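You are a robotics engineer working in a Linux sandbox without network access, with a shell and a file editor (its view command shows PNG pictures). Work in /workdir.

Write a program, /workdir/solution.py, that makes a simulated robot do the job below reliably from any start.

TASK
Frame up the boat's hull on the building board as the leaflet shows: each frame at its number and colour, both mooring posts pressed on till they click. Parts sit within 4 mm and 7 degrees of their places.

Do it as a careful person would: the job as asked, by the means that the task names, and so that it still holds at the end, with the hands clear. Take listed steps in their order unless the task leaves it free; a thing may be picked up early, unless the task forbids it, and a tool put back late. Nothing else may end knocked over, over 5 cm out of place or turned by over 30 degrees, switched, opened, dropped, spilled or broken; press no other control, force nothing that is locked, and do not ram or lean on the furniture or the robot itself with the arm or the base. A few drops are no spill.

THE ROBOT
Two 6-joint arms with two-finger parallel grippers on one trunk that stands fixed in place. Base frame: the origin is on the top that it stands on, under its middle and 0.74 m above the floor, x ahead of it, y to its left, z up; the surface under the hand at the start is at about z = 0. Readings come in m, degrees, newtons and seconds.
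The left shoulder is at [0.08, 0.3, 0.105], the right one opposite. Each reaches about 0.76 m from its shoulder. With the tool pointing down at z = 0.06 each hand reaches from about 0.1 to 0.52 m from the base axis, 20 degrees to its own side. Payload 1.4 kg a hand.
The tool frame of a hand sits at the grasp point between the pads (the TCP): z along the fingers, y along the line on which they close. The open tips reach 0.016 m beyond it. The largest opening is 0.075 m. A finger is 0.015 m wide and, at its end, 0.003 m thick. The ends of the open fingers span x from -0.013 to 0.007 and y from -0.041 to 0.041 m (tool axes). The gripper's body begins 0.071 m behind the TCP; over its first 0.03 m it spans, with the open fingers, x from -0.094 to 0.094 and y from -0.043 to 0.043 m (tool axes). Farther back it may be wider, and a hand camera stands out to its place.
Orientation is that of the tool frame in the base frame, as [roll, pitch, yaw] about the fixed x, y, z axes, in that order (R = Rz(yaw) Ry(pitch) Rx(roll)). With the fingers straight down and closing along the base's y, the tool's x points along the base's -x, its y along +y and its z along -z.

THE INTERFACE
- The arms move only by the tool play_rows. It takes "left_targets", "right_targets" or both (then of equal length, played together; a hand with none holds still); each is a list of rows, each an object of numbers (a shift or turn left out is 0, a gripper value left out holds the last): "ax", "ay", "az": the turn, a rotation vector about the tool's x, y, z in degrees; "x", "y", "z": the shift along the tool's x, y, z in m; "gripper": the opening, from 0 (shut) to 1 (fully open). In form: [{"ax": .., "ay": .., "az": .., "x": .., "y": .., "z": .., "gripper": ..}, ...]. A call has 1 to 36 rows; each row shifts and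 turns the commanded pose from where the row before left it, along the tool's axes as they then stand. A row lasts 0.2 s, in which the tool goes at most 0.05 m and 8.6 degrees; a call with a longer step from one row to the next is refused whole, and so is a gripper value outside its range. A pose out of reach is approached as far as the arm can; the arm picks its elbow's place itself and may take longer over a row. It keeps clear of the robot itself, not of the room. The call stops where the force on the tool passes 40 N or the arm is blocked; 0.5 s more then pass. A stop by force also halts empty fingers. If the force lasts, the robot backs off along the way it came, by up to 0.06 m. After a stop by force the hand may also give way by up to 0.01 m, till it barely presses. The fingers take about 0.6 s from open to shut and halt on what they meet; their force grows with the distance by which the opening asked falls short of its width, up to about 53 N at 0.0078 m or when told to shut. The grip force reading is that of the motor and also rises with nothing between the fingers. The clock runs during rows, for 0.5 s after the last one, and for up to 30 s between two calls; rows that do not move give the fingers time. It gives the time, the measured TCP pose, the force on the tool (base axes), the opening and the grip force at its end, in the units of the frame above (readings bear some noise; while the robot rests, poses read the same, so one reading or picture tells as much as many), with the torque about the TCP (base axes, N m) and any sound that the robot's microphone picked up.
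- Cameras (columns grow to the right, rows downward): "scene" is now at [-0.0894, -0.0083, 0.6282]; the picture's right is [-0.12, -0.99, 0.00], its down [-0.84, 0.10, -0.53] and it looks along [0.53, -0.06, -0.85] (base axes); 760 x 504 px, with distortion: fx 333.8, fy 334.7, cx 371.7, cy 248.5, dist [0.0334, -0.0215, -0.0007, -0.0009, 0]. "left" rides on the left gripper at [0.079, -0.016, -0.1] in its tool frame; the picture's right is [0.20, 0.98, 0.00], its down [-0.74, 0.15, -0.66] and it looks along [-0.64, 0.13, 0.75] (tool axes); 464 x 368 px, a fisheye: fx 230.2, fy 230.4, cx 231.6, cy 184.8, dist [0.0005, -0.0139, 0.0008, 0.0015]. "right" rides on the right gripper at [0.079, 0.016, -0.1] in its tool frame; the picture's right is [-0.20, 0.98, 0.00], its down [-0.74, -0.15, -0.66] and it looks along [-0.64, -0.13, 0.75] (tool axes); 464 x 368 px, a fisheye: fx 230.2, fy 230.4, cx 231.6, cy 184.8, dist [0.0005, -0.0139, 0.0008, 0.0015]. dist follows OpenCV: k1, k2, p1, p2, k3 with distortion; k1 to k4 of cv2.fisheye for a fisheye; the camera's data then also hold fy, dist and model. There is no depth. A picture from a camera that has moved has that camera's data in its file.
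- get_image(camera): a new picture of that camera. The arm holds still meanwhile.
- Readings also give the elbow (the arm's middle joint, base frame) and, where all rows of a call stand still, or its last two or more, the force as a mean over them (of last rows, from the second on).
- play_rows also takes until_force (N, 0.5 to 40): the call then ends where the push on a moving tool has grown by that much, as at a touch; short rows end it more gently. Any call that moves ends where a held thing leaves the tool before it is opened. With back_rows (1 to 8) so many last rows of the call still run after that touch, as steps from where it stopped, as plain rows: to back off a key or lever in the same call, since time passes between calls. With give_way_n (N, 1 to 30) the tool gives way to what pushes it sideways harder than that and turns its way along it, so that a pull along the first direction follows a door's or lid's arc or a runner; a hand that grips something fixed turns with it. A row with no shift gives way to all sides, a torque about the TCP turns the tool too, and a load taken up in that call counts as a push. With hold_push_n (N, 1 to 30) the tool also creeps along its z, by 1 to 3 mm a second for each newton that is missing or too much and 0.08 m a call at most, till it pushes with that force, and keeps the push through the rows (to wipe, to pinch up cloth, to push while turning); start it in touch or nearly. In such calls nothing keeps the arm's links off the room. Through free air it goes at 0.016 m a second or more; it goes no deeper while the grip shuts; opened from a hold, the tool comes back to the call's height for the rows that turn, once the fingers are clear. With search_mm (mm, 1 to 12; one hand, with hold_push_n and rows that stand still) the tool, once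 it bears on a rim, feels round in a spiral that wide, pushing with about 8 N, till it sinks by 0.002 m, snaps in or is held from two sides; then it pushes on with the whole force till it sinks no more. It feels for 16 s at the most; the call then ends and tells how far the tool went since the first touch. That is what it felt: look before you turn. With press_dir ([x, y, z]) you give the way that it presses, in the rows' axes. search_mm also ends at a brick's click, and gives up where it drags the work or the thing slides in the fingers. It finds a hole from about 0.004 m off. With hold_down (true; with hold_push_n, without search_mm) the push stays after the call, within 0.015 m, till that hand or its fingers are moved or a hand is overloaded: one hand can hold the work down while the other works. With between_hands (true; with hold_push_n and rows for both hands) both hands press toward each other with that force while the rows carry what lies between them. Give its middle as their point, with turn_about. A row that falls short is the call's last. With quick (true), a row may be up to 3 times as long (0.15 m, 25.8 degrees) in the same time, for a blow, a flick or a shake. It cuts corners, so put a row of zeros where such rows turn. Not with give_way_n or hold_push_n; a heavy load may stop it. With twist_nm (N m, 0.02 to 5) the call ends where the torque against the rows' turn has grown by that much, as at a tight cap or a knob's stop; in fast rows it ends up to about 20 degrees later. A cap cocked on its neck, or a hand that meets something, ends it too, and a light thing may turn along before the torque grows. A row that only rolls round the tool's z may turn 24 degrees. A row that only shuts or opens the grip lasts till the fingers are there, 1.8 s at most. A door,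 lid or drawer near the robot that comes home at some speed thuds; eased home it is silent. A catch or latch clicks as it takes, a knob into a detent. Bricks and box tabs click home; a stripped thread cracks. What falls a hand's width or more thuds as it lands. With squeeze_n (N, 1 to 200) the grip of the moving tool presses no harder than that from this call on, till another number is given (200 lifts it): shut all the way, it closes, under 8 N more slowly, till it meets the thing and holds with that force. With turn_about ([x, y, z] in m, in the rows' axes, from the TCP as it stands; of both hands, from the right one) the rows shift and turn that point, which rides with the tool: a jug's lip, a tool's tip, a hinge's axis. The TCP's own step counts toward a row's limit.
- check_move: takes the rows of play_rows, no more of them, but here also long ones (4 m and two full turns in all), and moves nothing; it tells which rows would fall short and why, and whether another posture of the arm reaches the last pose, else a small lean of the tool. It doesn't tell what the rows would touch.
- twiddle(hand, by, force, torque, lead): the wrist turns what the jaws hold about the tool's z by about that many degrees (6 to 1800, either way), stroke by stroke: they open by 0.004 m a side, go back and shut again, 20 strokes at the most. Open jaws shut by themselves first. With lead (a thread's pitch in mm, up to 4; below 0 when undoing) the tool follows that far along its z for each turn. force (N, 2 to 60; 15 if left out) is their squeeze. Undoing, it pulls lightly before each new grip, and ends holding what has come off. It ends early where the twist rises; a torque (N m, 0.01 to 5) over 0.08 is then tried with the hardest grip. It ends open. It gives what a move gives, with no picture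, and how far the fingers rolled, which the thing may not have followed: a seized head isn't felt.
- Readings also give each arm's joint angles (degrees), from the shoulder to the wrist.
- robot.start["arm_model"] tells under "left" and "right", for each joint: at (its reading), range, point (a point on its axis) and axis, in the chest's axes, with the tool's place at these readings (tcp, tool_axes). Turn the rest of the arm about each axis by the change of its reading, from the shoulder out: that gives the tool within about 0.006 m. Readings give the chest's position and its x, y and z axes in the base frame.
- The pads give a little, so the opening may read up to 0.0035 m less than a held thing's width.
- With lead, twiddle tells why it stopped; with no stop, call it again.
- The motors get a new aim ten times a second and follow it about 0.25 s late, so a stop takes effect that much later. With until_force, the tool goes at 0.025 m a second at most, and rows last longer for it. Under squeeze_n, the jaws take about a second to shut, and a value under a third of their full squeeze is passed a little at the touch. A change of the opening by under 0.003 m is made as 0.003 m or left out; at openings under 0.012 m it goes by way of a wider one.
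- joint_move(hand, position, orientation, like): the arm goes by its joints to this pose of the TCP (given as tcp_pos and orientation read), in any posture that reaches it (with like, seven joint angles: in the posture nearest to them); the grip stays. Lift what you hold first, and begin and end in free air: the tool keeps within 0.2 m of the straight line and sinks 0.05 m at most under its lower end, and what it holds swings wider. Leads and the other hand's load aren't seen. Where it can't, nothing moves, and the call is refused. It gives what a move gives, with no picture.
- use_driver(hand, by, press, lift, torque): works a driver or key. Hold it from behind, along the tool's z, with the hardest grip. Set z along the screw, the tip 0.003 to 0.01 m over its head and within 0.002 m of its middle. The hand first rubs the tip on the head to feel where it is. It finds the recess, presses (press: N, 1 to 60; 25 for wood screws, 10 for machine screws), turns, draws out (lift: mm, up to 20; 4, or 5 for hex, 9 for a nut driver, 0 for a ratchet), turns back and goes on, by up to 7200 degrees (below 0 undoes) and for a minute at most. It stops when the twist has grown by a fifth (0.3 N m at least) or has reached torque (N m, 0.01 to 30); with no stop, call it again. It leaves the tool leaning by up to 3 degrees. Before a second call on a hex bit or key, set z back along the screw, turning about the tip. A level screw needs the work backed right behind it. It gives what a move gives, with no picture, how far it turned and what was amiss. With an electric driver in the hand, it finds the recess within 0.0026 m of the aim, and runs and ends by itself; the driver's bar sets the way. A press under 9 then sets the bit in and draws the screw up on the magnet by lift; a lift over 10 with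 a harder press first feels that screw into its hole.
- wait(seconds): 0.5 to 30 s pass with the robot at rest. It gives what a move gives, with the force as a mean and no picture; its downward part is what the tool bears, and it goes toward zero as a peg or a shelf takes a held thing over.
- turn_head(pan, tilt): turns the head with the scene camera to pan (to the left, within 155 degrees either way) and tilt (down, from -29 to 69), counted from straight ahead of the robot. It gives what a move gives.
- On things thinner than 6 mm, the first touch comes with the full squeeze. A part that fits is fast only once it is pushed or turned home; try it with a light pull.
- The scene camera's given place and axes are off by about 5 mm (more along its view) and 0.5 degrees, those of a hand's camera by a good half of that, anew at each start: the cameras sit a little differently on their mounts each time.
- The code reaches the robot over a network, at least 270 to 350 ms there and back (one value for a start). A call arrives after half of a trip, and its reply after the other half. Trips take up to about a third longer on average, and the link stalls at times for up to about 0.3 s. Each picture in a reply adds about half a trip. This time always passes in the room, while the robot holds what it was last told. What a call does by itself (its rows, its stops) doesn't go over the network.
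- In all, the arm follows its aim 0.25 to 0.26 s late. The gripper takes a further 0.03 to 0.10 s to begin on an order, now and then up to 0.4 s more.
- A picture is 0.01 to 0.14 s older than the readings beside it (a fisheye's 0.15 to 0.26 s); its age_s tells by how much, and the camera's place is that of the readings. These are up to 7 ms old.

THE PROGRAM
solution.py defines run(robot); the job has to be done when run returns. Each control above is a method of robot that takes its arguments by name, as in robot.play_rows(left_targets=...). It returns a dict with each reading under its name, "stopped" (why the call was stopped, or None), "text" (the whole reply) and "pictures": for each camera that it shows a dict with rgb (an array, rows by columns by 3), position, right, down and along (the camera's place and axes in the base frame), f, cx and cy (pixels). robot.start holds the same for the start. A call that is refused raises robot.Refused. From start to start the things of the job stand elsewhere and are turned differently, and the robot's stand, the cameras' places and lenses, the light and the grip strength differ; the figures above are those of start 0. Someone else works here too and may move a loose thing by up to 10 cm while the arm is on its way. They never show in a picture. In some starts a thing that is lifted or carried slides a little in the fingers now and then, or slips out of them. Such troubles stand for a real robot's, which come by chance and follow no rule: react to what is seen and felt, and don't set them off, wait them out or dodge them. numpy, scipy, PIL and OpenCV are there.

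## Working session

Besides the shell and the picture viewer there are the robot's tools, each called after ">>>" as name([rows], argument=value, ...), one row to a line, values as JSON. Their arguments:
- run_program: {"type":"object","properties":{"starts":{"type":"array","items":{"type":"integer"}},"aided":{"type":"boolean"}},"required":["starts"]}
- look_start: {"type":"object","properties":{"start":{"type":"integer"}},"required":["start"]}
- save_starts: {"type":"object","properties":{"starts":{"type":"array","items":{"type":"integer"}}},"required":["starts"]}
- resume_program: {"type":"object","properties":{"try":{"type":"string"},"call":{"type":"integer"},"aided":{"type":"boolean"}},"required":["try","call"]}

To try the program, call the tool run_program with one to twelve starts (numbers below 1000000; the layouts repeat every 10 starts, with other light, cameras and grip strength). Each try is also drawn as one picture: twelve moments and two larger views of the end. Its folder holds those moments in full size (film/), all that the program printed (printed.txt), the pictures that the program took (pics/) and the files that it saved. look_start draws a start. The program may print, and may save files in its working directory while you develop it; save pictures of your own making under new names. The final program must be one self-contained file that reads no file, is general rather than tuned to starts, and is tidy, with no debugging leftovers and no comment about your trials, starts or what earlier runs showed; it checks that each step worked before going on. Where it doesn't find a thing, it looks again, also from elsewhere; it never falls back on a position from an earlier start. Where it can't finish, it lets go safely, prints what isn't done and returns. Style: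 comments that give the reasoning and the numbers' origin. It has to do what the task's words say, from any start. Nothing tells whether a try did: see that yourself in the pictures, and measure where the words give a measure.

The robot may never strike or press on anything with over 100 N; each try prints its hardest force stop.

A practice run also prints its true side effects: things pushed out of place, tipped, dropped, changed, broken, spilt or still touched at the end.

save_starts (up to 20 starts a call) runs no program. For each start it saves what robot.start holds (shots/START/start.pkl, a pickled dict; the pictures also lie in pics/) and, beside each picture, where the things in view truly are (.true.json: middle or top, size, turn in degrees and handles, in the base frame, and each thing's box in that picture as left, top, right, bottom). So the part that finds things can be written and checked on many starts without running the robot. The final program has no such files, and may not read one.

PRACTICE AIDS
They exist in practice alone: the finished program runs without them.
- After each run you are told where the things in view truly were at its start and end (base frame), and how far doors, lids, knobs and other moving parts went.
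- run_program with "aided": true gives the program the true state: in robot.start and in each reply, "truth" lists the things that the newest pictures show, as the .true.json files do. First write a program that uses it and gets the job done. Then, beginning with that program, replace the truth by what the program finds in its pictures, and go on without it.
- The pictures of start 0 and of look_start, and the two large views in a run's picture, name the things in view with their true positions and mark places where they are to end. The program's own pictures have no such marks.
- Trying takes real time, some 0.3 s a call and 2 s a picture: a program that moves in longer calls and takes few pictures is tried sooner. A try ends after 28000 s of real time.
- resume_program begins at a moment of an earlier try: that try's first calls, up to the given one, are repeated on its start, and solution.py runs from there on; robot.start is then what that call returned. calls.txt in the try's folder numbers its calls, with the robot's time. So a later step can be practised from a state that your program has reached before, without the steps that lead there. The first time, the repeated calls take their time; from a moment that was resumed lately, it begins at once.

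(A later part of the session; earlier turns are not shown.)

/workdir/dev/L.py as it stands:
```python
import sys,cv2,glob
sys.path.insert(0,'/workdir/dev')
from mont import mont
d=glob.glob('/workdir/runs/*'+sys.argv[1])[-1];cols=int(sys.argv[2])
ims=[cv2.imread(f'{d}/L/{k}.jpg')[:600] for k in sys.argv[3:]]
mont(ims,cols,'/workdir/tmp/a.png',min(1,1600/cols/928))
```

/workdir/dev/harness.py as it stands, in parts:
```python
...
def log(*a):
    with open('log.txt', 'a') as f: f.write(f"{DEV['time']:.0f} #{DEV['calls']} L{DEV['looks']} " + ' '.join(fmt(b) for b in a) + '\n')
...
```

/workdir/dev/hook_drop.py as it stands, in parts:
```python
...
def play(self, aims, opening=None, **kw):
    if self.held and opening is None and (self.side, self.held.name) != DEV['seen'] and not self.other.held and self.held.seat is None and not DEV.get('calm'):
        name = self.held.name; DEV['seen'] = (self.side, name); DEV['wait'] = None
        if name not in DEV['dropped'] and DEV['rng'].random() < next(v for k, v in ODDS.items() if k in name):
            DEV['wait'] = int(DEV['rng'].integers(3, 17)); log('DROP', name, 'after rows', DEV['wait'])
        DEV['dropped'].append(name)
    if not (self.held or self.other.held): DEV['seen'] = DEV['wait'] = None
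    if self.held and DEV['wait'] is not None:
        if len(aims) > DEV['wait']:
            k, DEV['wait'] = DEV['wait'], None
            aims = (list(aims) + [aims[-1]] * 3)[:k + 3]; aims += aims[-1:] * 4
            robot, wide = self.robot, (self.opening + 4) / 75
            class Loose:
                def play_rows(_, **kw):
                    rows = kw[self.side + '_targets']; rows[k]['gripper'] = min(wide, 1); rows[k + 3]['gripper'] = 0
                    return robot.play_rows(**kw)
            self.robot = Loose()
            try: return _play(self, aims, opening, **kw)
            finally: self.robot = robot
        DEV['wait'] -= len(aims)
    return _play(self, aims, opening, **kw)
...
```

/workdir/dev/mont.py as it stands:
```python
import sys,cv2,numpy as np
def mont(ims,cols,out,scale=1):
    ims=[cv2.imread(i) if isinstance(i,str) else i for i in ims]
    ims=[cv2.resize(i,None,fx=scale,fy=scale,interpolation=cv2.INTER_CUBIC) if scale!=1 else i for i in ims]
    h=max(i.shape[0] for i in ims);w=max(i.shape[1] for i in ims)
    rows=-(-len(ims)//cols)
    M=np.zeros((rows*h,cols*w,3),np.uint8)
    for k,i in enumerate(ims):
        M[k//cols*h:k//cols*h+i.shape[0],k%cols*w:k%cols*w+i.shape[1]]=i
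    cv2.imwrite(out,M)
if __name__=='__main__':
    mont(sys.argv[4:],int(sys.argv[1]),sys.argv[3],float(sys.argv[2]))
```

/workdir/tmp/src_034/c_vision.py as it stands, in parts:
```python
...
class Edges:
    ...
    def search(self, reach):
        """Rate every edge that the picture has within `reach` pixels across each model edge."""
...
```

>>> run_program(starts=[60,61,64,66,68,69], aided=true)

```text
start 60: the program ran to its end; ended at 3212 s after 1432 calls; force stops 1, the hardest at 43 N; side effects: none; picture: runs/035_start60/film.png
truly, at the start (base frame, m): plywood keel middle [0.206, 0.085, 0.049], turned -108.0 degrees; hull frame middle [0.181, -0.198, 0.04], turned -116.0 degrees; hull frame middle [0.223, -0.218, 0.04], turned -116.0 degrees; hull frame middle [0.264, -0.238, 0.04], turned -116.0 degrees; hull frame middle [0.306, -0.258, 0.04], turned -116.0 degrees; hull frame middle [0.216, -0.42, 0.04], turned -83.0 degrees; hull frame middle [0.261, -0.414, 0.04], turned -83.0 degrees; hull frame middle [0.307, -0.408, 0.04], turned -83.0 degrees; hull frame middle [0.353, -0.402, 0.04], turned -83.0 degrees; motor bed middle [0.267, -0.535, 0.016], turned -71.0 degrees; servo bed middle [0.419, -0.482, 0.016], turned -74.0 degrees; ballast saddle middle [0.434, -0.553, 0.012], turned -116.0 degrees; deck stringer middle [0.132, 0.113, 0.023], turned -108.0 degrees; deck stringer middle [0.168, 0.095, 0.023], turned -108.0 degrees; pointed foredeck middle [0.55, -0.379, 0.008], turned -99.0 degrees; rounded afterdeck middle [0.341, 0.298, 0.008], turned -83.0 degrees
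truly, at the end (base frame, m): plywood keel middle [0.439, -0.059, 0.059], turned -90.0 degrees; hull frame middle [0.439, -0.071, 0.054], turned 0.0 degrees; hull frame middle [0.439, 0.089, 0.054], turned 0.0 degrees; hull frame middle [0.344, -0.113, 0.002], turned -102.0 degrees; hull frame middle [0.439, -0.031, 0.054], turned 180.0 degrees; hull frame middle [0.439, 0.049, 0.054], turned 0.0 degrees; hull frame middle [0.337, 0.152, 0.002], turned -7.0 degrees; hull frame middle [0.439, 0.009, 0.054], turned 0.0 degrees; hull frame middle [0.439, -0.111, 0.054], turned 0.0 degrees; motor bed middle [0.439, -0.051, 0.062], turned 90.0 degrees; servo bed middle [0.439, -0.011, 0.062], turned 90.0 degrees; ballast saddle middle [0.439, -0.091, 0.058], turned 90.0 degrees; deck stringer middle [0.463, -0.053, 0.079], turned -90.0 degrees; deck stringer middle [0.415, -0.051, 0.079], turned -90.0 degrees; pointed foredeck middle [0.439, -0.204, 0.092], turned -90.0 degrees; rounded afterdeck middle [0.439, 0.094, 0.092], turned -90.0 degrees
Trouble: the frame 8 slipped out of the fingers.
Trouble: the fingers did not close on the frame 8 as they should.
Trouble: the frame 8 is not where it was seen.
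Trouble: the fingers did not close on the frame 8 as they should.
Trouble: the frame 8 is not where it was seen.
Trouble: the fingers did not close on the frame 8 as they should.
Trouble: the frame 6 slipped out of the fingers.
Trouble: the frame 7 slipped out of the fingers.
Trouble: the ballast saddle slipped out of the fingers.
Trouble: the afterdeck slipped out of the fingers.
Trouble: the first post slipped out of the fingers.
Trouble: the second post slipped out of the fingers.
Trouble: the second post does not go in.
Trouble: the second post is not where it was seen.
Trouble: the second post is not where it was seen.
NOT DONE ['frame 7', 'frame 8', 'first post']

start 61: the program ran to its end; ended at 4333 s after 2164 calls; force stops 0; side effects: hf stringer1 is still touched; picture: runs/035_start61/film.png
truly, at the start (base frame, m): plywood keel middle [0.351, 0.214, 0.049], turned -77.0 degrees; hull frame middle [0.219, -0.191, 0.04], turned -84.0 degrees; hull frame middle [0.265, -0.186, 0.04], turned -84.0 degrees; hull frame middle [0.311, -0.181, 0.04], turned -84.0 degrees; hull frame middle [0.356, -0.177, 0.04], turned -84.0 degrees; hull frame middle [0.298, -0.351, 0.04], turned -75.0 degrees; hull frame middle [0.343, -0.339, 0.04], turned -75.0 degrees; hull frame middle [0.387, -0.327, 0.04], turned -75.0 degrees; hull frame middle [0.432, -0.315, 0.04], turned -75.0 degrees; motor bed middle [0.233, -0.48, 0.016], turned -94.0 degrees; servo bed middle [0.397, -0.485, 0.016], turned -124.0 degrees; ballast saddle middle [0.47, -0.463, 0.012], turned -94.0 degrees; deck stringer middle [0.273, 0.199, 0.023], turned -77.0 degrees; deck stringer middle [0.313, 0.203, 0.023], turned -77.0 degrees; pointed foredeck middle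 [0.547, -0.333, 0.008], turned -106.0 degrees; rounded afterdeck middle [0.606, 0.319, 0.008], turned -115.0 degrees
truly, at the end (base frame, m): plywood keel middle [0.489, -0.009, 0.059], turned -90.0 degrees; hull frame middle [0.488, -0.021, 0.054], turned 180.0 degrees; hull frame middle [0.489, 0.139, 0.054], turned 0.0 degrees; hull frame middle [0.488, -0.101, 0.054], turned 0.0 degrees; hull frame middle [0.488, 0.019, 0.054], turned 180.0 degrees; hull frame middle [0.488, 0.099, 0.054], turned 0.0 degrees; hull frame middle [0.484, -0.262, 0.026], turned -29.0 degrees; hull frame middle [0.488, 0.059, 0.054], turned 0.0 degrees; hull frame middle [0.488, -0.061, 0.054], turned 0.0 degrees; motor bed middle [0.489, -0.001, 0.062], turned 90.0 degrees; servo bed middle [0.489, 0.039, 0.062], turned -90.0 degrees; ballast saddle middle [0.489, -0.042, 0.058], turned 90.0 degrees; deck stringer middle [0.365, -0.01, 0.184], turned -125.0 degrees; deck stringer middle [0.462, -0.004, 0.078], turned -90.0 degrees; pointed foredeck middle [0.547, -0.333, 0.008], turned -106.0 degrees; rounded afterdeck middle [0.606, 0.319, 0.008], turned -115.0 degrees
Trouble: the frame 8 slipped out of the fingers.
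Trouble: the frame 7 slipped out of the fingers.
Trouble: the frame 8 is nowhere to be seen.
Trouble: the frame 8 is nowhere to be seen.
Trouble: the frame 8 is nowhere to be seen.
Trouble: the frame 8 is nowhere to be seen.
Trouble: the frame 8 is nowhere to be seen.
Trouble: the frame 8 is nowhere to be seen.
Trouble: the frame 8 is nowhere to be seen.
Trouble: the frame 8 is nowhere to be seen.
Trouble: the ballast saddle is not where it was seen.
Trouble: the second stringer slipped out of the fingers.
Trouble: the fingers did not close on the second stringer as they should.
Trouble: the second stringer does not go in.
Trouble: the second stringer does not go in.
Trouble: the left arm was stopped on its way (None).
Trouble: the left arm was stopped on its way (None).
Trouble: the left arm was stopped on its way (None).
Trouble: the left arm was stopped on its way (None).
Trouble: the left arm was stopped on its way (None).
Trouble: the left arm was stopped on its way (None).
Trouble: the left arm was stopped on its way (None).
Trouble: the left arm was stopped on its way (None).
Trouble: the left arm was stopped on its way (None).
Trouble: the left arm was stopped on its way (None).
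Trouble: the left arm was stopped on its way (None).
Trouble: the left arm was stopped on its way (None).
Trouble: the left arm was stopped on its way (None).
Trouble: the left arm was stopped on its way (None).
Trouble: the left arm was stopped on its way (None).
Trouble: the left arm was stopped on its way (None).
Trouble: the left arm was stopped on its way (None).
Trouble: the left arm was stopped on its way (None).
Trouble: the left arm was stopped on its way (None).
Trouble: the left arm was stopped on its way (None).
Trouble: the left arm was stopped on its way (None).
Trouble: the left arm was stopped on its way (None).
Trouble: the left arm was stopped on its way (None).
NOT DONE ['frame 8', 'second stringer', 'afterdeck', 'foredeck', 'first post', 'second post']

start 64: the program ran to its end; ended at 4782 s after 2062 calls; force stops 1, the hardest at 43 N; side effects: none; picture: runs/035_start64/film.png
truly, at the start (base frame, m): plywood keel middle [0.274, 0.208, 0.049], turned -90.0 degrees; hull frame middle [0.182, -0.176, 0.04], turned -96.0 degrees; hull frame middle [0.228, -0.181, 0.04], turned -96.0 degrees; hull frame middle [0.274, -0.186, 0.04], turned -96.0 degrees; hull frame middle [0.32, -0.191, 0.04], turned -96.0 degrees; hull frame middle [0.278, -0.333, 0.04], turned -87.0 degrees; hull frame middle [0.324, -0.331, 0.04], turned -87.0 degrees; hull frame middle [0.369, -0.329, 0.04], turned -87.0 degrees; hull frame middle [0.415, -0.326, 0.04], turned -87.0 degrees; motor bed middle [0.3, -0.508, 0.016], turned -77.0 degrees; servo bed middle [0.356, -0.45, 0.016], turned -111.0 degrees; ballast saddle middle [0.515, -0.454, 0.012], turned -84.0 degrees; deck stringer middle [0.195, 0.211, 0.023], turned -90.0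 degrees; deck stringer middle [0.235, 0.205, 0.023], turned -90.0 degrees; pointed foredeck middle [0.614, -0.318, 0.008], turned -91.0 degrees; rounded afterdeck middle [0.493, 0.331, 0.008], turned -125.0 degrees
truly, at the end (base frame, m): plywood keel middle [0.488, -0.009, 0.059], turned -90.0 degrees; hull frame middle [0.488, -0.02, 0.054], turned -180.0 degrees; hull frame middle [0.487, 0.14, 0.054], turned 0.0 degrees; hull frame middle [0.286, -0.103, 0.002], turned -123.0 degrees; hull frame middle [0.488, 0.02, 0.054], turned -180.0 degrees; hull frame middle [0.487, 0.1, 0.054], turned 0.0 degrees; hull frame middle [0.488, -0.14, 0.054], turned 180.0 degrees; hull frame middle [0.325, -0.326, 0.023], turned -85.0 degrees; hull frame middle [0.488, -0.06, 0.054], turned -1.0 degrees; motor bed middle [0.301, -0.508, 0.016], turned -77.0 degrees; servo bed middle [0.356, -0.451, 0.016], turned -111.0 degrees; ballast saddle middle [0.515, -0.454, 0.012], turned -84.0 degrees; deck stringer middle [0.51, 0.001, 0.08], turned -89.0 degrees; deck stringer middle [0.462, -0.001, 0.078], turned -90.0 degrees; pointed foredeck middle [0.487, -0.153, 0.092], turned -91.0 degrees; rounded afterdeck middle [0.486, 0.145, 0.092], turned -91.0 degrees
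on its way (None).
Trouble: the right arm was stopped on its way (None).
Trouble: the right arm was stopped on its way (None).
Trouble: the right arm was stopped on its way (None).
Trouble: the right arm was stopped on its way (None).
Trouble: the right arm was stopped on its way (None).
Trouble: the right arm was stopped on its way (None).
Trouble: the right arm was stopped on its way (None).
Trouble: the right arm was stopped on its way (None).
Trouble: the right arm was stopped on its way (None).
Trouble: the right arm was stopped on its way (None).
Trouble: the servo bed is not where it was seen.
Trouble: the servo bed is not where it was seen.
Trouble: the servo bed is not where it was seen.
Trouble: the servo bed is not where it was seen.
Trouble: the servo bed is not where it was seen.
Trouble: the servo bed is not where it was seen.
Trouble: the servo bed is not where it was seen.
Trouble: the servo bed is not where it was seen.
Trouble: the motor bed is not where it was seen.
Trouble: the motor bed is not where it was seen.
Trouble: the motor bed is not where it was seen.
Trouble: the motor bed is not where it was seen.
Trouble: the motor bed is not where it was seen.
Trouble: the motor bed is not where it was seen.
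Trouble: the motor bed is not where it was seen.
Trouble: the motor bed is not where it was seen.
Trouble: the ballast saddle is not where it was seen.
Trouble: the ballast saddle is not where it was seen.
Trouble: the ballast saddle is not where it was seen.
Trouble: the right arm was stopped on its way (None).
Trouble: the ballast saddle is not where it was seen.
Trouble: the right arm was stopped on its way (None).
Trouble: the foredeck slipped out of the fingers.
Trouble: the first post slipped out of the fingers.
solution.py:857: RuntimeWarning: invalid value encountered in arccos
  log("      hunt", part.name, results[-1][0], share, count, apply(part.local, part.middle), np.arccos(part.local[2, 2]) / DEG)
solution.py:1626: RuntimeWarning: invalid value encountered in arccos
  log("HUNT", part.name, len(views), share, part.centre(), np.arccos(part.local[2, 2]) / DEG)
Trouble: the first post is not where it was seen.
Trouble: the first post does not go in.
Trouble: the first post does not go in.
Trouble: the first post is not where it was seen.
Trouble: the first post is not where it was seen.
Trouble: the first post is not where it was seen.
NOT DONE ['frame 3', 'frame 7', 'servo bed', 'motor bed', 'ballast saddle', 'first post']

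start 66: the program ran to its end; ended at 4403 s after 2122 calls; force stops 0; side effects: none; picture: runs/035_start66/film.png
truly, at the start (base frame, m): plywood keel middle [0.187, 0.049, 0.049], turned -106.0 degrees; hull frame middle [0.169, -0.256, 0.04], turned -84.0 degrees; hull frame middle [0.215, -0.251, 0.04], turned -84.0 degrees; hull frame middle [0.261, -0.246, 0.04], turned -84.0 degrees; hull frame middle [0.307, -0.242, 0.04], turned -84.0 degrees; hull frame middle [0.193, -0.386, 0.04], turned -97.0 degrees; hull frame middle [0.239, -0.391, 0.04], turned -97.0 degrees; hull frame middle [0.285, -0.397, 0.04], turned -97.0 degrees; hull frame middle [0.33, -0.402, 0.04], turned -97.0 degrees; motor bed middle [0.28, -0.564, 0.016], turned -111.0 degrees; servo bed middle [0.303, -0.506, 0.016], turned -77.0 degrees; ballast saddle middle [0.431, -0.466, 0.012], turned -107.0 degrees; deck stringer middle [0.112, 0.074, 0.023], turned -106.0 degrees; deck stringer middle [0.149, 0.058, 0.023], turned -106.0 degrees; pointed foredeck middle [0.452, -0.361, 0.008], turned -82.0 degrees; rounded afterdeck middle [0.365, 0.261, 0.008], turned -93.0 degrees
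truly, at the end (base frame, m): plywood keel middle [0.439, -0.059, 0.059], turned -90.0 degrees; hull frame middle [0.439, -0.07, 0.054], turned 4.0 degrees; hull frame middle [0.439, 0.09, 0.054], turned 0.0 degrees; hull frame middle [0.23, -0.307, 0.013], turned 0.0 degrees; hull frame middle [0.439, -0.03, 0.054], turned 177.0 degrees; hull frame middle [0.44, 0.05, 0.054], turned 0.0 degrees; hull frame middle [0.44, -0.19, 0.054], turned 0.0 degrees; hull frame middle [0.44, 0.01, 0.054], turned 180.0 degrees; hull frame middle [0.439, -0.11, 0.054], turned 0.0 degrees; motor bed middle [0.439, -0.05, 0.062], turned 90.0 degrees; servo bed middle [0.439, -0.01, 0.062], turned 90.0 degrees; ballast saddle middle [0.439, -0.091, 0.058], turned -90.0 degrees; deck stringer middle [0.465, -0.071, 0.086], turned -90.0 degrees; deck stringer middle [0.336, -0.109, 0.049], turned -136.0 degrees; pointed foredeck middle [0.35, -0.174, 0.018], turned -93.0 degrees; rounded afterdeck middle [0.439, 0.095, 0.094], turned -90.0 degrees
Trouble: the frame 1 slipped out of the fingers.
Trouble: the frame 7 slipped out of the fingers.
Trouble: the frame 3 slipped out of the fingers.
Trouble: the fingers met something on the way to the frame 7.
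Trouble: the servo bed slipped out of the fingers.
Trouble: the second stringer slipped out of the fingers.
Trouble: the left arm was stopped on its way (None).
Trouble: the second stringer does not go in.
Trouble: the second stringer does not go in.
Trouble: the right arm was stopped on its way (None).
Trouble: the second stringer is not where it was seen.
Trouble: the first stringer slipped out of the fingers.
Trouble: the foredeck slipped out of the fingers.
Trouble: the afterdeck slipped out of the fingers.
Trouble: the afterdeck does not sit right.
Trouble: the afterdeck does not sit right.
Trouble: the afterdeck does not sit right.
Trouble: the afterdeck does not sit right.
Trouble: the afterdeck does not sit right.
Trouble: the afterdeck does not go in.
Trouble: the afterdeck does not sit right.
Trouble: the foredeck is not where it was seen.
Trouble: the second post slipped out of the fingers.
Trouble: the first post slipped out of the fingers.
NOT DONE ['frame 7', 'second stringer', 'afterdeck', 'foredeck']

start 68: the program ran to its end; ended at 3129 s after 1725 calls; force stops 0; side effects: none; picture: runs/035_start68/film.png
truly, at the start (base frame, m): plywood keel middle [0.297, 0.38, 0.049], turned -81.0 degrees; hull frame middle [0.135, 0.046, 0.04], turned -77.0 degrees; hull frame middle [0.18, 0.056, 0.04], turned -77.0 degrees; hull frame middle [0.224, 0.066, 0.04], turned -77.0 degrees; hull frame middle [0.269, 0.076, 0.04], turned -77.0 degrees; hull frame middle [0.217, -0.182, 0.04], turned -83.0 degrees; hull frame middle [0.263, -0.177, 0.04], turned -83.0 degrees; hull frame middle [0.309, -0.171, 0.04], turned -83.0 degrees; hull frame middle [0.354, -0.166, 0.04], turned -83.0 degrees; motor bed middle [0.212, -0.296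, 0.016], turned -102.0 degrees; servo bed middle [0.344, -0.289, 0.016], turned -96.0 degrees; ballast saddle middle [0.426, -0.304, 0.012], turned -62.0 degrees; deck stringer middle [0.219, 0.371, 0.023], turned -81.0 degrees; deck stringer middle [0.259, 0.371, 0.023], turned -81.0 degrees; pointed foredeck middle [0.561, -0.172, 0.008], turned -70.0 degrees; rounded afterdeck middle [0.427, 0.464, 0.008], turned -101.0 degrees
truly, at the end (base frame, m): plywood keel middle [0.439, 0.141, 0.059], turned -90.0 degrees; hull frame middle [0.439, 0.13, 0.054], turned 5.0 degrees; hull frame middle [0.439, 0.289, 0.054], turned 1.0 degrees; hull frame middle [0.439, 0.049, 0.054], turned -1.0 degrees; hull frame middle [0.439, 0.169, 0.054], turned -2.0 degrees; hull frame middle [0.439, 0.249, 0.054], turned 0.0 degrees; hull frame middle [0.439, 0.209, 0.054], turned 0.0 degrees; hull frame middle [0.439, 0.089, 0.054], turned 1.0 degrees; motor bed middle [0.439, 0.15, 0.062], turned 90.0 degrees; servo bed middle [0.439, 0.191, 0.062], turned 90.0 degrees; ballast saddle middle [0.439, 0.108, 0.058], turned -89.0 degrees; deck stringer middle [0.463, 0.15, 0.079], turned -90.0 degrees; deck stringer middle [0.202, -0.055, 0.004], turned 179.0 degrees; pointed foredeck middle [0.439, -0.004, 0.092], turned -90.0 degrees; rounded afterdeck middle [0.439, 0.295, 0.092], turned -90.0 degrees; mooring post middle [0.439, -0.018, 0.1], turned 175.0 degrees
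Trouble: the frame 5 slipped out of the fingers.
Trouble: the frame 7 slipped out of the fingers.
Trouble: the ballast saddle slipped out of the fingers.
Trouble: the first stringer slipped out of the fingers.
Trouble: the first stringer is not where it was seen.
Trouble: the first stringer does not go in.
Trouble: the first stringer does not go in.
Trouble: the first stringer does not go in.
Trouble: the first stringer does not go in.
Trouble: the second stringer slipped out of the fingers.
Trouble: the first post slipped out of the fingers.
Trouble: the fingers met something on the way to the first post.
Trouble: the fingers met something on the way to the first post.
Trouble: the fingers met something on the way to the first post.
NOT DONE ['first stringer']

start 69: the program ran to its end; ended at 3435 s after 1693 calls; force stops 1, the hardest at 48 N; side effects: none; picture: runs/035_start69/film.png
truly, at the start (base frame, m): plywood keel middle [0.257, 0.219, 0.049], turned -78.0 degrees; hull frame middle [0.152, -0.141, 0.04], turned -103.0 degrees; hull frame middle [0.197, -0.152, 0.04], turned -103.0 degrees; hull frame middle [0.241, -0.162, 0.04], turned -103.0 degrees; hull frame middle [0.286, -0.173, 0.04], turned -103.0 degrees; hull frame middle [0.187, -0.345, 0.04], turned -87.0 degrees; hull frame middle [0.233, -0.343, 0.04], turned -87.0 degrees; hull frame middle [0.278, -0.341, 0.04], turned -87.0 degrees; hull frame middle [0.324, -0.339, 0.04], turned -87.0 degrees; motor bed middle [0.34, -0.478, 0.016], turned -60.0 degrees; servo bed middle [0.417, -0.413, 0.016], turned -112.0 degrees; ballast saddle middle [0.458, -0.479, 0.012], turned -94.0 degrees; deck stringer middle [0.179, 0.206, 0.023], turned -78.0 degrees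; deck stringer middle [0.22, 0.208, 0.023], turned -78.0 degrees; pointed foredeck middle [0.506, -0.311, 0.008], turned -80.0 degrees; rounded afterdeck middle [0.528, 0.299, 0.008], turned -119.0 degrees
truly, at the end (base frame, m): plywood keel middle [0.489, -0.008, 0.059], turned -90.0 degrees; hull frame middle [0.488, -0.02, 0.054], turned 0.0 degrees; hull frame middle [0.489, 0.141, 0.054], turned 2.0 degrees; hull frame middle [0.488, -0.099, 0.054], turned 180.0 degrees; hull frame middle [0.488, 0.02, 0.054], turned 0.0 degrees; hull frame middle [0.571, 0.1, 0.055], turned -179.0 degrees; hull frame middle [0.489, -0.139, 0.054], turned 2.0 degrees; hull frame middle [0.488, 0.061, 0.054], turned 0.0 degrees; hull frame middle [0.488, -0.06, 0.054], turned -180.0 degrees; motor bed middle [0.489, 0.001, 0.062], turned 90.0 degrees; servo bed middle [0.489, 0.042, 0.062], turned -90.0 degrees; ballast saddle middle [0.489, -0.039, 0.058], turned 90.0 degrees; deck stringer middle [0.185, 0.214, 0.023], turned -79.0 degrees; deck stringer middle [0.463, -0.001, 0.078], turned -90.0 degrees; pointed foredeck middle [0.489, -0.153, 0.092], turned -91.0 degrees; rounded afterdeck middle [0.528, 0.299, 0.008], turned -119.0 degrees
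Trouble: the frame 2 is not where it was seen.
Trouble: the frame 6 slipped out of the fingers.
Trouble: the frame 2 is nowhere to be seen.
Trouble: the frame 2 is nowhere to be seen.
Trouble: the frame 2 is nowhere to be seen.
Trouble: the frame 2 is nowhere to be seen.
Trouble: the frame 2 is nowhere to be seen.
Trouble: the frame 2 is nowhere to be seen.
Trouble: the left arm was stopped on its way (None).
Trouble: the frame 2 is nowhere to be seen.
Trouble: the second stringer slipped out of the fingers.
Trouble: the left arm was stopped on its way (None).
Trouble: the left arm was stopped on its way (None).
Trouble: the left arm was stopped on its way (None).
Trouble: the left arm was stopped on its way (None).
Trouble: the left arm was stopped on its way (None).
Trouble: the left arm was stopped on its way (None).
Trouble: the left arm was stopped on its way (None).
Trouble: the left arm was stopped on its way (None).
Trouble: the left arm was stopped on its way (None).
Trouble: the left arm was stopped on its way (None).
Trouble: the left arm was stopped on its way (None).
Trouble: the left arm was stopped on its way (None).
Trouble: the left arm was stopped on its way (None).
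Trouble: the left arm was stopped on its way (None).
Trouble: the left arm was stopped on its way (None).
Trouble: the left arm was stopped on its way (None).
Trouble: the left arm was stopped on its way (None).
Trouble: the left arm was stopped on its way (None).
Trouble: the left arm was stopped on its way (None).
Trouble: the left arm was stopped on its way (None).
Trouble: the left arm was stopped on its way (None).
Trouble: the left arm was stopped on its way (None).
Trouble: the left arm was stopped on its way (None).
Trouble: the left arm was stopped on its way (None).
Trouble: the left arm was stopped on its way (None).
Trouble: the left arm was stopped on its way (None).
Trouble: the left arm was stopped on its way (None).
Trouble: the left arm was stopped on its way (None).
Trouble: the left arm was stopped on its way (None).
Trouble: the left arm was stopped on its way (None).
Trouble: the left arm was stopped on its way (None).
NOT DONE ['frame 2', 'second stringer', 'afterdeck', 'first post', 'second post']
```

```bash
cd /workdir; cat > ev.sh <<'E'
#!/bin/bash
# ev.sh RUN [from_s] [to_s]: events around drops and mishaps
d=$(ls -d /workdir/runs/*$1 | tail -1)
awk -v a=${2:-0} -v b=${3:-99999} '$1>=a&&$1<=b&&/^[0-9]+ #/&&/PLAN|DROP|HUNT|TRUTH|MISHAP|ABANDON|RESULT|CRASH|follow|SLID/' $d/log.txt | sed -E 's/ the / /g; s/slipped out of fingers/slip/; s/after rows //; s/array//; s/ +/ /g; s/([0-9])\.[0-9]+/\1/g' > /tmp/ev.txt
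awk -v a=${2:-0} -v b=${3:-99999} '$1>=a&&$1<=b&&/^[0-9]+ #/&&/PLAN|DROP|HUNT|TRUTH|MISHAP|ABANDON|RESULT|CRASH|follow|SLID/' $d/log.txt | python3 -c "
import sys,re
prev=None;out=[]
for l in sys.stdin:
    t,c,L,r=l.rstrip().split(' ',3);r=re.sub(' +',' ',r.strip()).replace(' the ',' ').replace('slipped out of fingers','slip').replace('after rows ','')
    if r.startswith('PLAN'): r=re.sub(r' \[.*\] (\d+).*',r' \$\1',r)
    elif r.startswith('RESULT'): r='ok'
    else: r=re.sub(r'(\d\d)\.\d+',r'\1',r)
    if r==prev: continue
    prev=r
    if r=='ok' and out: out[-1]+=' ok'
    elif r.startswith('TRUTH'): out[-1]+=' T'+re.sub(r'[\[\]\(\),.]|array','',r[5:]).replace('True','').replace('False','')
    elif r.startswith('DROP'): out[-1]+=' DROP'+r.split()[-1]
    elif r.endswith('slip'): out[-1]+=' slip'
    else: out.append(f'{t}{c}{L} '+r)
skip=False
for i,o in enumerate(out):
    plain=lambda o:' PLAN' in o and o.endswith(' ok') and 'DROP' not in o
    if plain(o) and (i==0 or plain(out[i-1])) and not ${ALL:-0}: continue
    print(re.sub(' +',' ',o).replace('PLAN ','').replace('MISHAP','!')[:130])
"
E
chmod +x ev.sh; ./ev.sh 035_start69 0 1500; grep -n -m3 -B3 "stopped on its way" runs/035_start69/log.txt | cut -c1-330 | head -12
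```

```text
218#110L50 frame 2 left home 60 $9
278#140L68 ! frame 2 is not where it was seen
294#151L75 HUNT frame 2 4 0.39 [602 104 29] 0.85 T 489 60 54 0
333#166L81 HUNT frame 2 4 0.38 [515 539 2.4] 91 T 489 60 54 0
351#174L87 HUNT frame 2 4 0.32 [499 582 2.6] 120 T 489 60 54 0
365#180L93 HUNT frame 2 3 0.46 [517 666 -2.1] 103 T 489 60 54 0
396#195L99 HUNT frame 2 4 0.38 [514 540 2.9] 90 T 489 60 54 0
413#203L105 HUNT frame 2 4 0.36 [497 591 3.4] 118 T 489 60 54 0
426#209L111 HUNT frame 2 3 0.41 [517 659 1.5] 92 T 489 60 54 0
453#220L118 HUNT frame 2 2 0.42 [615 72 34] 121 T 489 60 54 0
477#230L125 HUNT frame 2 4 0.28 [632 -135 29] 1.90 T 489 60 54 0
495#238L132 HUNT frame 2 4 0.39 [635 -17 30] 35 T 489 60 54 0
495#238L132 frame 1 left home 30 $4 ok
792#400L208 frame 6 right home 25 $1 DROP13 slip
840#423L218 HUNT frame 6 4 0.85 [447 -216 19] 79 T 450 -223 19 79
840#423L218 frame 6 left air 90 $21
888#438L222 frame 6 right home 30 $1 ok
1042#522L252 HUNT frame 2 4 0.42 [596 104 63] 45 T 489 140 54 0
1064#530L258 HUNT frame 2 4 0.52 [509 542 5.4] 78 T 489 140 54 0
1081#538L264 HUNT frame 2 4 0.37 [498 589 3.3] 106 T 489 140 54 0
1095#544L270 HUNT frame 2 3 0.42 [517 668 0.7] 94 T 489 140 54 0
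1127#559L277 HUNT frame 2 4 0.49 [510 542 4.5] 79 T 489 140 54 0
1144#567L283 HUNT frame 2 4 0.36 [505 580 5.2] 127 T 489 140 54 0
1158#573L289 HUNT frame 2 3 0.36 [517 650 2.8] 88 T 489 140 54 0
1185#584L296 HUNT frame 2 2 0.32 [640 43 29] 0.77 T 489 140 54 0
1210#594L303 HUNT frame 2 4 0.30 [632 -135 29] 1.81 T 489 140 54 0
1228#602L310 HUNT frame 2 4 0.34 [648 3.3 29] 0.18 T 489 140 54 0
1228#602L310 ! frame 2 is nowhere to be seen
1269#620L317 HUNT frame 2 4 0.36 [592 86 57] 101 T 489 140 54 0
1290#628L323 HUNT frame 2 4 0.50 [509 542 5.7] 78 T 489 140 54 0
1307#636L329 HUNT frame 2 4 0.35 [497 583 2.5] 89 T 489 140 54 0
1321#642L335 HUNT frame 2 3 0.37 [519 654 2.4] 89 T 489 140 54 0
1352#657L342 HUNT frame 2 4 0.36 [514 540 2.2] 90 T 489 140 54 0
1369#665L348 HUNT frame 2 4 0.29 [504 586 8.2] 121 T 489 140 54 0
1383#671L354 HUNT frame 2 3 0.38 [518 651 3.1] 87 T 489 140 54 0
1410#682L361 HUNT frame 2 2 0.34 [633 54 27] 99 T 489 140 54 0
1435#692L368 HUNT frame 2 4 0.30 [632 -135 29] 2.27 T 489 140 54 0
1452#700L375 HUNT frame 2 4 0.36 [643 2.3 30] 45 T 489 140 54 0
1452#700L375 ! frame 2 is nowhere to be seen
1493#718L382 HUNT frame 2 4 0.42 [611 101 43] 83 T 489 140 54 0
1412-2513 #1147 L667 HUNT frame 2 4 0.37 [504.8 540.2 11.8] 97.30
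1413-2513 #1147 L667   TRUTH False [(array([489., 140.,  54.]), 0)]
1414-2521 #1148 L667   TEXT ["left hand out of reach, approached as far as the arm can: row 5 (row 5: the arm can't take that pose from this posture; short by 0.011 m and 4.0 degrees)", 'stops so far: 1, the hardest at 48 N']
1415:2521 #1148 L667 MISHAP the left arm was stopped on its way (None)
--
1809-3041 #1406 L810   TEXT ['stops so far: 1, the hardest at 48 N']
1810-3045 #1407 L810   TEXT ['stops so far: 1, the hardest at 48 N']
1811-3048 #1409 L810   TEXT ['left hand out of reach, approached as far as the arm can: row 10 (row 10: joint 4 at its end (1 is at the shoulder); short by 0.014 m and 7.0 degrees)', 'stops so far: 1, the hardest at 48 N']
1812:3048 #1409 L810 MISHAP the left arm was stopped on its way (None)
--
1816-3055 #1413 L810   TEXT ['stops so far: 1, the hardest at 48 N']
1817-3060 #1415 L810   TEXT ['stops so far: 1, the hardest at 48 N']
```

```bash
cd /workdir && awk '$1>=218&&$1<=280' runs/035_start69/log.txt | grep -v " lag " | cut -d' ' -f3- | sed 's/-0\.0\b/0/g; s/\b0\.0\b/0/g; s/  */ /g' | cut -c1-150; python3 dev/L.py 035_start69 3 55 58 61 64 66 68
```

```text
L50 sight frame 3 0.59 (0.97,124) (0.97,779) [0.00 0.00 0.00 0.00 0.00 0.00] [0.11 0.31 -0.28 -0.11 -0.14 -0.98]
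L50 RESULT frame 3 [0.11 0.31 -0.28 -0.11 -0.14 -0.98]
L50 CHECKPOINT call 110 cpu 22.65
L50 PLAN frame 2 left home 60 [0 14.9 47.1] 9.40
L51 sight frame 2 0.15 (0.63,141) (0.37,455) [4.9 -2.4 0 0 0 1.0] [0.37 0.80 0.01 -0.43 -0.67 -0.91]
L52 sight frame 2 0.11 (0.49,148) (0.29,508) [-0.64 0.12 -0.00 -0.00 -0.01 0.46] [0.5 1.3 0 0 -1.5 -1.2]
L52 over [1.8 -1.2 -1.2]
L53 sight frame 2 0.11 (0.48,145) (0.28,507) [-0.09 -0.23 -0.00 -0.00 -0.00 0.25] [0.3 0.5 0 0.1 -1.5 -1.4]
L53 over [1.1 -0.4 0]
L53 closed 3.00 off [-1.6 -0.3 -1.4 0.3 0.1 0.1]
L55 watch (0.56,145) (0.90,410) tool [-0.8 -1.3 -0.3 0.1 0 0.4] palm [-1.5 0.6 -3.5 0.1 1.1 -0.9]
L57 watch (0.66,146) (0.91,591) tool [-0.18 -0.23 -0.31 -0.08 -0.04 -0.08] palm [-2.0 0.4 -4.7 0.5 2.8 -1.3]
L57 hover [0.1 -5.9 2.9 -1.6 -0.5 -0.3]
L59 watch (0.68,142) (0.91,599) tool [0.33 0.19 0.03 -0.01 0.05 -0.02] palm [-3.3 0.6 -4.7 0.3 2.7 -1.2]
L59 hover [-0.40 -0.06 0.56 0.30 0.03 0.05]
L59 gate 34 [0.1 0.7 29.4 0.3 0.1 0]
L61 watch (0.69,127) (0.87,635) tool [0.02 0.45 -0.23 0.10 0.06 0.07] palm [-4.1 0.4 -4.2 0.8 2.4 -1.1]
L61 peck [1.4 1.2 1.0 0.5 -0.2 -1.2] [1.4 1.1 1.0]
L63 watch (0.68,127) (0.86,636) tool [-0.14 0.60 0.19 -0.01 0.02 -0.03] palm [-3.7 0.4 -4.2 0.8 2.0 -1.1]
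L63 peck [1.4 1.1 -0.1 0.9 -0.2 -1.2] [1.4 1.1 -0.1]
L65 watch (0.70,128) (0.85,639) tool [-0.12 -0.38 -0.04 0.07 -0.02 0.02] palm [-4.7 0.5 -4.1 0.8 2.2 -1.0]
L65 peck [1.2 1.5 1.8 0.7 -0.2 -1.2] [1.2 1.5 1.8]
L67 watch (0.69,128) (0.86,629) tool [-0.00 0.70 0.42 -0.07 0.04 -0.05] palm [-4.0 0.7 -4.5 0.4 2.2 -1.2]
L67 peck [1.0 -0.9 1.1 0.8 -0.2 -0.9] [1.0 -0.9 1.1]
L67 gate 14 [1.9 0.5 7.4 0.5 0 -0.8]
L67 down [0.7 7.3 5.1 3.0 -0.5 -0.1]
L68 sight frame 2 0.39 (0.32,136) (0.78,704) [0.00 0.00 0.00 0.00 0.00 0.00] [0.9 0.3 -0.3 0.8 2.8 -1.4]
L68 MISHAP the frame 2 is not where it was seen
L68 CHECKPOINT call 141 cpu 25.80
```

View /workdir/tmp/a.png

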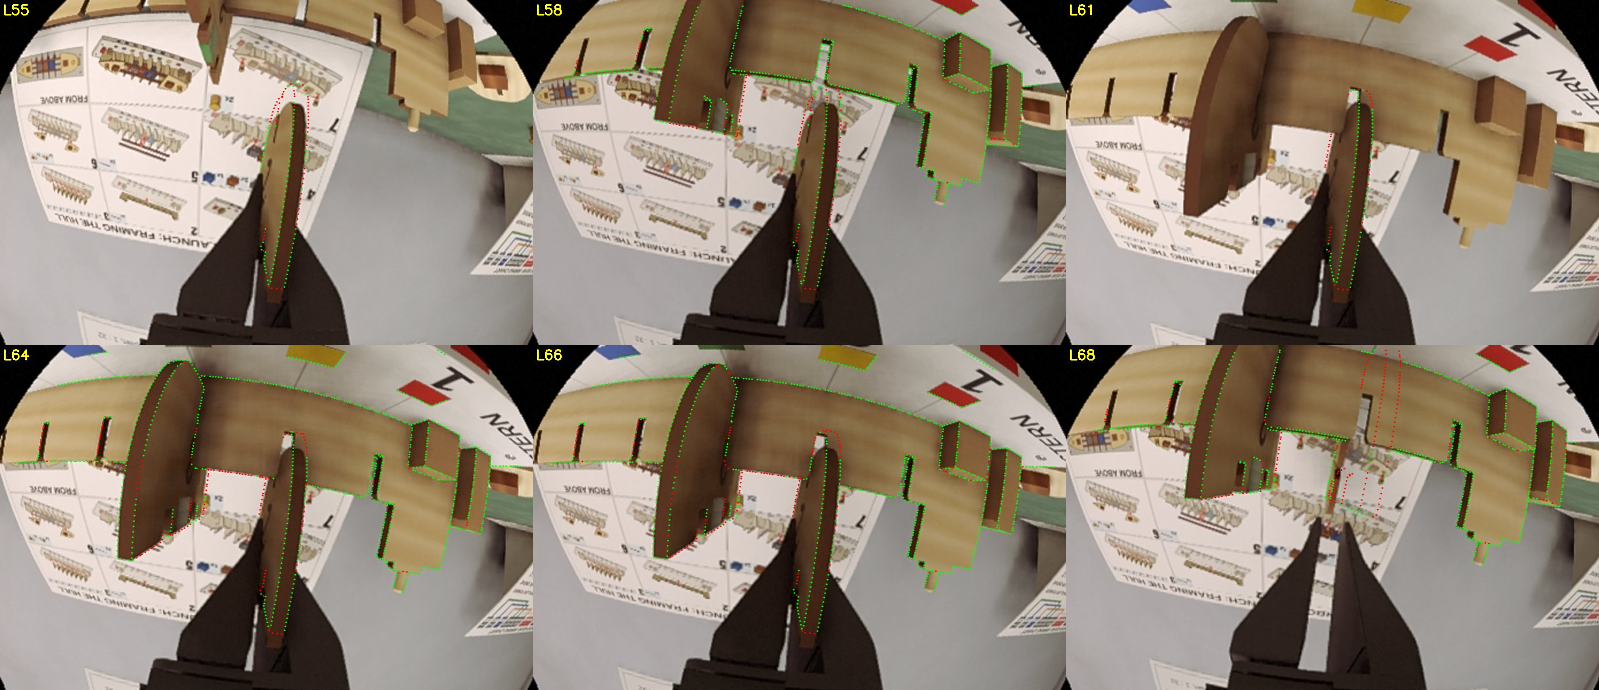

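```bash
cd /workdir && python3 dev/L.py 035_start69 2 51 52; grep -E "survey|sight frame" runs/035_start69/log.txt | head -8 | cut -c1-170; python3 - <<'E'
import glob,re,collections
d=collections.defaultdict(list);w=collections.defaultdict(list)
for f in glob.glob('runs/03[01]_*/log.txt')+glob.glob('runs/029_*/log.txt'):
    L=[l for l in open(f) if ' lag ' not in l];name=''
    for i,l in enumerate(L):
        m=re.search(r'sight (.*?) -?[0-9.]+ \(([0-9.]+),(\d+)\) \(([0-9.]+),',l)
        if m:
            name=re.sub(r' \d|first |second |fore|after|servo |motor ','',m[1]).replace('ballast saddle','bed')
            if 'PLAN' in L[i-1] and name!='bed': d[name].append(float(m[4]))
        m=re.search(r'watch \(([0-9.]+),(\d+)',l)
        if m and 'closed' in L[i-1]: w[name].append((float(m[1]),int(m[2])))
for k,v in d.items():print('family',k,sorted(v)[:8])
for k,v in w.items():print('held',k,sorted(v)[:6])
E
```

```text
16 #5 L0 survey [0.78 0.86 0.70 0.63] [6 0 2 4 7 3 5 1] [488.0 5.8 -0.0 -0.0 0.0 -90.3]
126 #58 L31       sight frame 3 0.46 (0.93,139) (0.92,681) [-5.9 -5.5 0.0 -0.0 0.0 0.1] [0.03 -0.08 0.00 0.03 0.09 0.01]
129 #60 L32       sight frame 3 0.46 (0.97,146) (0.93,731) [0.37 0.37 0.00 -0.00 0.00 0.30] [-0.00 -0.05 0.00 0.07 0.06 -0.01]
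132 #62 L33       sight frame 3 0.46 (0.97,144) (0.93,732) [0.01 0.08 -0.00 -0.00 0.00 0.04] [-0.06 -0.10 0.00 0.00 0.19 0.03]
160 #78 L37       sight frame 3 0.68 (0.99,140) (0.99,886) [0.00 0.00 0.00 0.00 0.00 0.00] [0.12 -0.07 -0.56 -0.25 0.08 0.29]
176 #83 L38       sight frame 3 0.55 (0.92,111) (0.92,881) [0.00 0.00 0.00 0.00 0.00 0.00] [-0.05 -0.02 -0.04 0.11 0.11 0.27]
179 #85 L39       sight frame 3 0.56 (0.93,118) (0.94,917) [0.00 0.00 0.00 0.00 0.00 0.00] [0.07 0.04 0.02 -0.09 0.12 0.08]
218 #109 L50       sight frame 3 0.59 (0.97,124) (0.97,779) [0.00 0.00 0.00 0.00 0.00 0.00] [0.11 0.31 -0.28 -0.11 -0.14 -0.98]
family keel [0.87, 0.88, 0.9, 0.91, 0.91, 0.93, 0.94, 0.94]
family frame [0.86, 0.88, 0.88, 0.88, 0.88, 0.88, 0.88, 0.89]
family stringer [0.91, 0.93, 0.95, 0.95, 0.95, 0.95, 0.96, 0.97]
family deck [0.94, 0.97, 0.98, 0.98, 0.99, 0.99, 0.99, 0.99]
family post [0.77, 0.84, 0.87, 0.89, 0.91, 0.92, 0.92, 0.94]
held keel [(0.82, 165), (0.93, 177), (0.94, 175), (0.94, 176), (0.94, 195), (0.95, 208)]
held frame [(0.64, 111), (0.67, 83), (0.69, 102), (0.7, 133), (0.73, 96), (0.74, 81)]
held bed [(0.8, 81), (0.8, 91), (0.81, 81), (0.82, 73), (0.82, 90), (0.83, 87)]
held stringer [(0.75, 69), (0.77, 48), (0.82, 60), (0.83, 54), (0.84, 55), (0.85, 40)]
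held deck [(0.83, 226), (0.85, 196), (0.85, 212), (0.86, 227), (0.88, 228), (0.88, 230)]
held post [(0.84, 32), (0.88, 25), (0.88, 25), (0.89, 19), (0.89, 27), (0.91, 22)]
```

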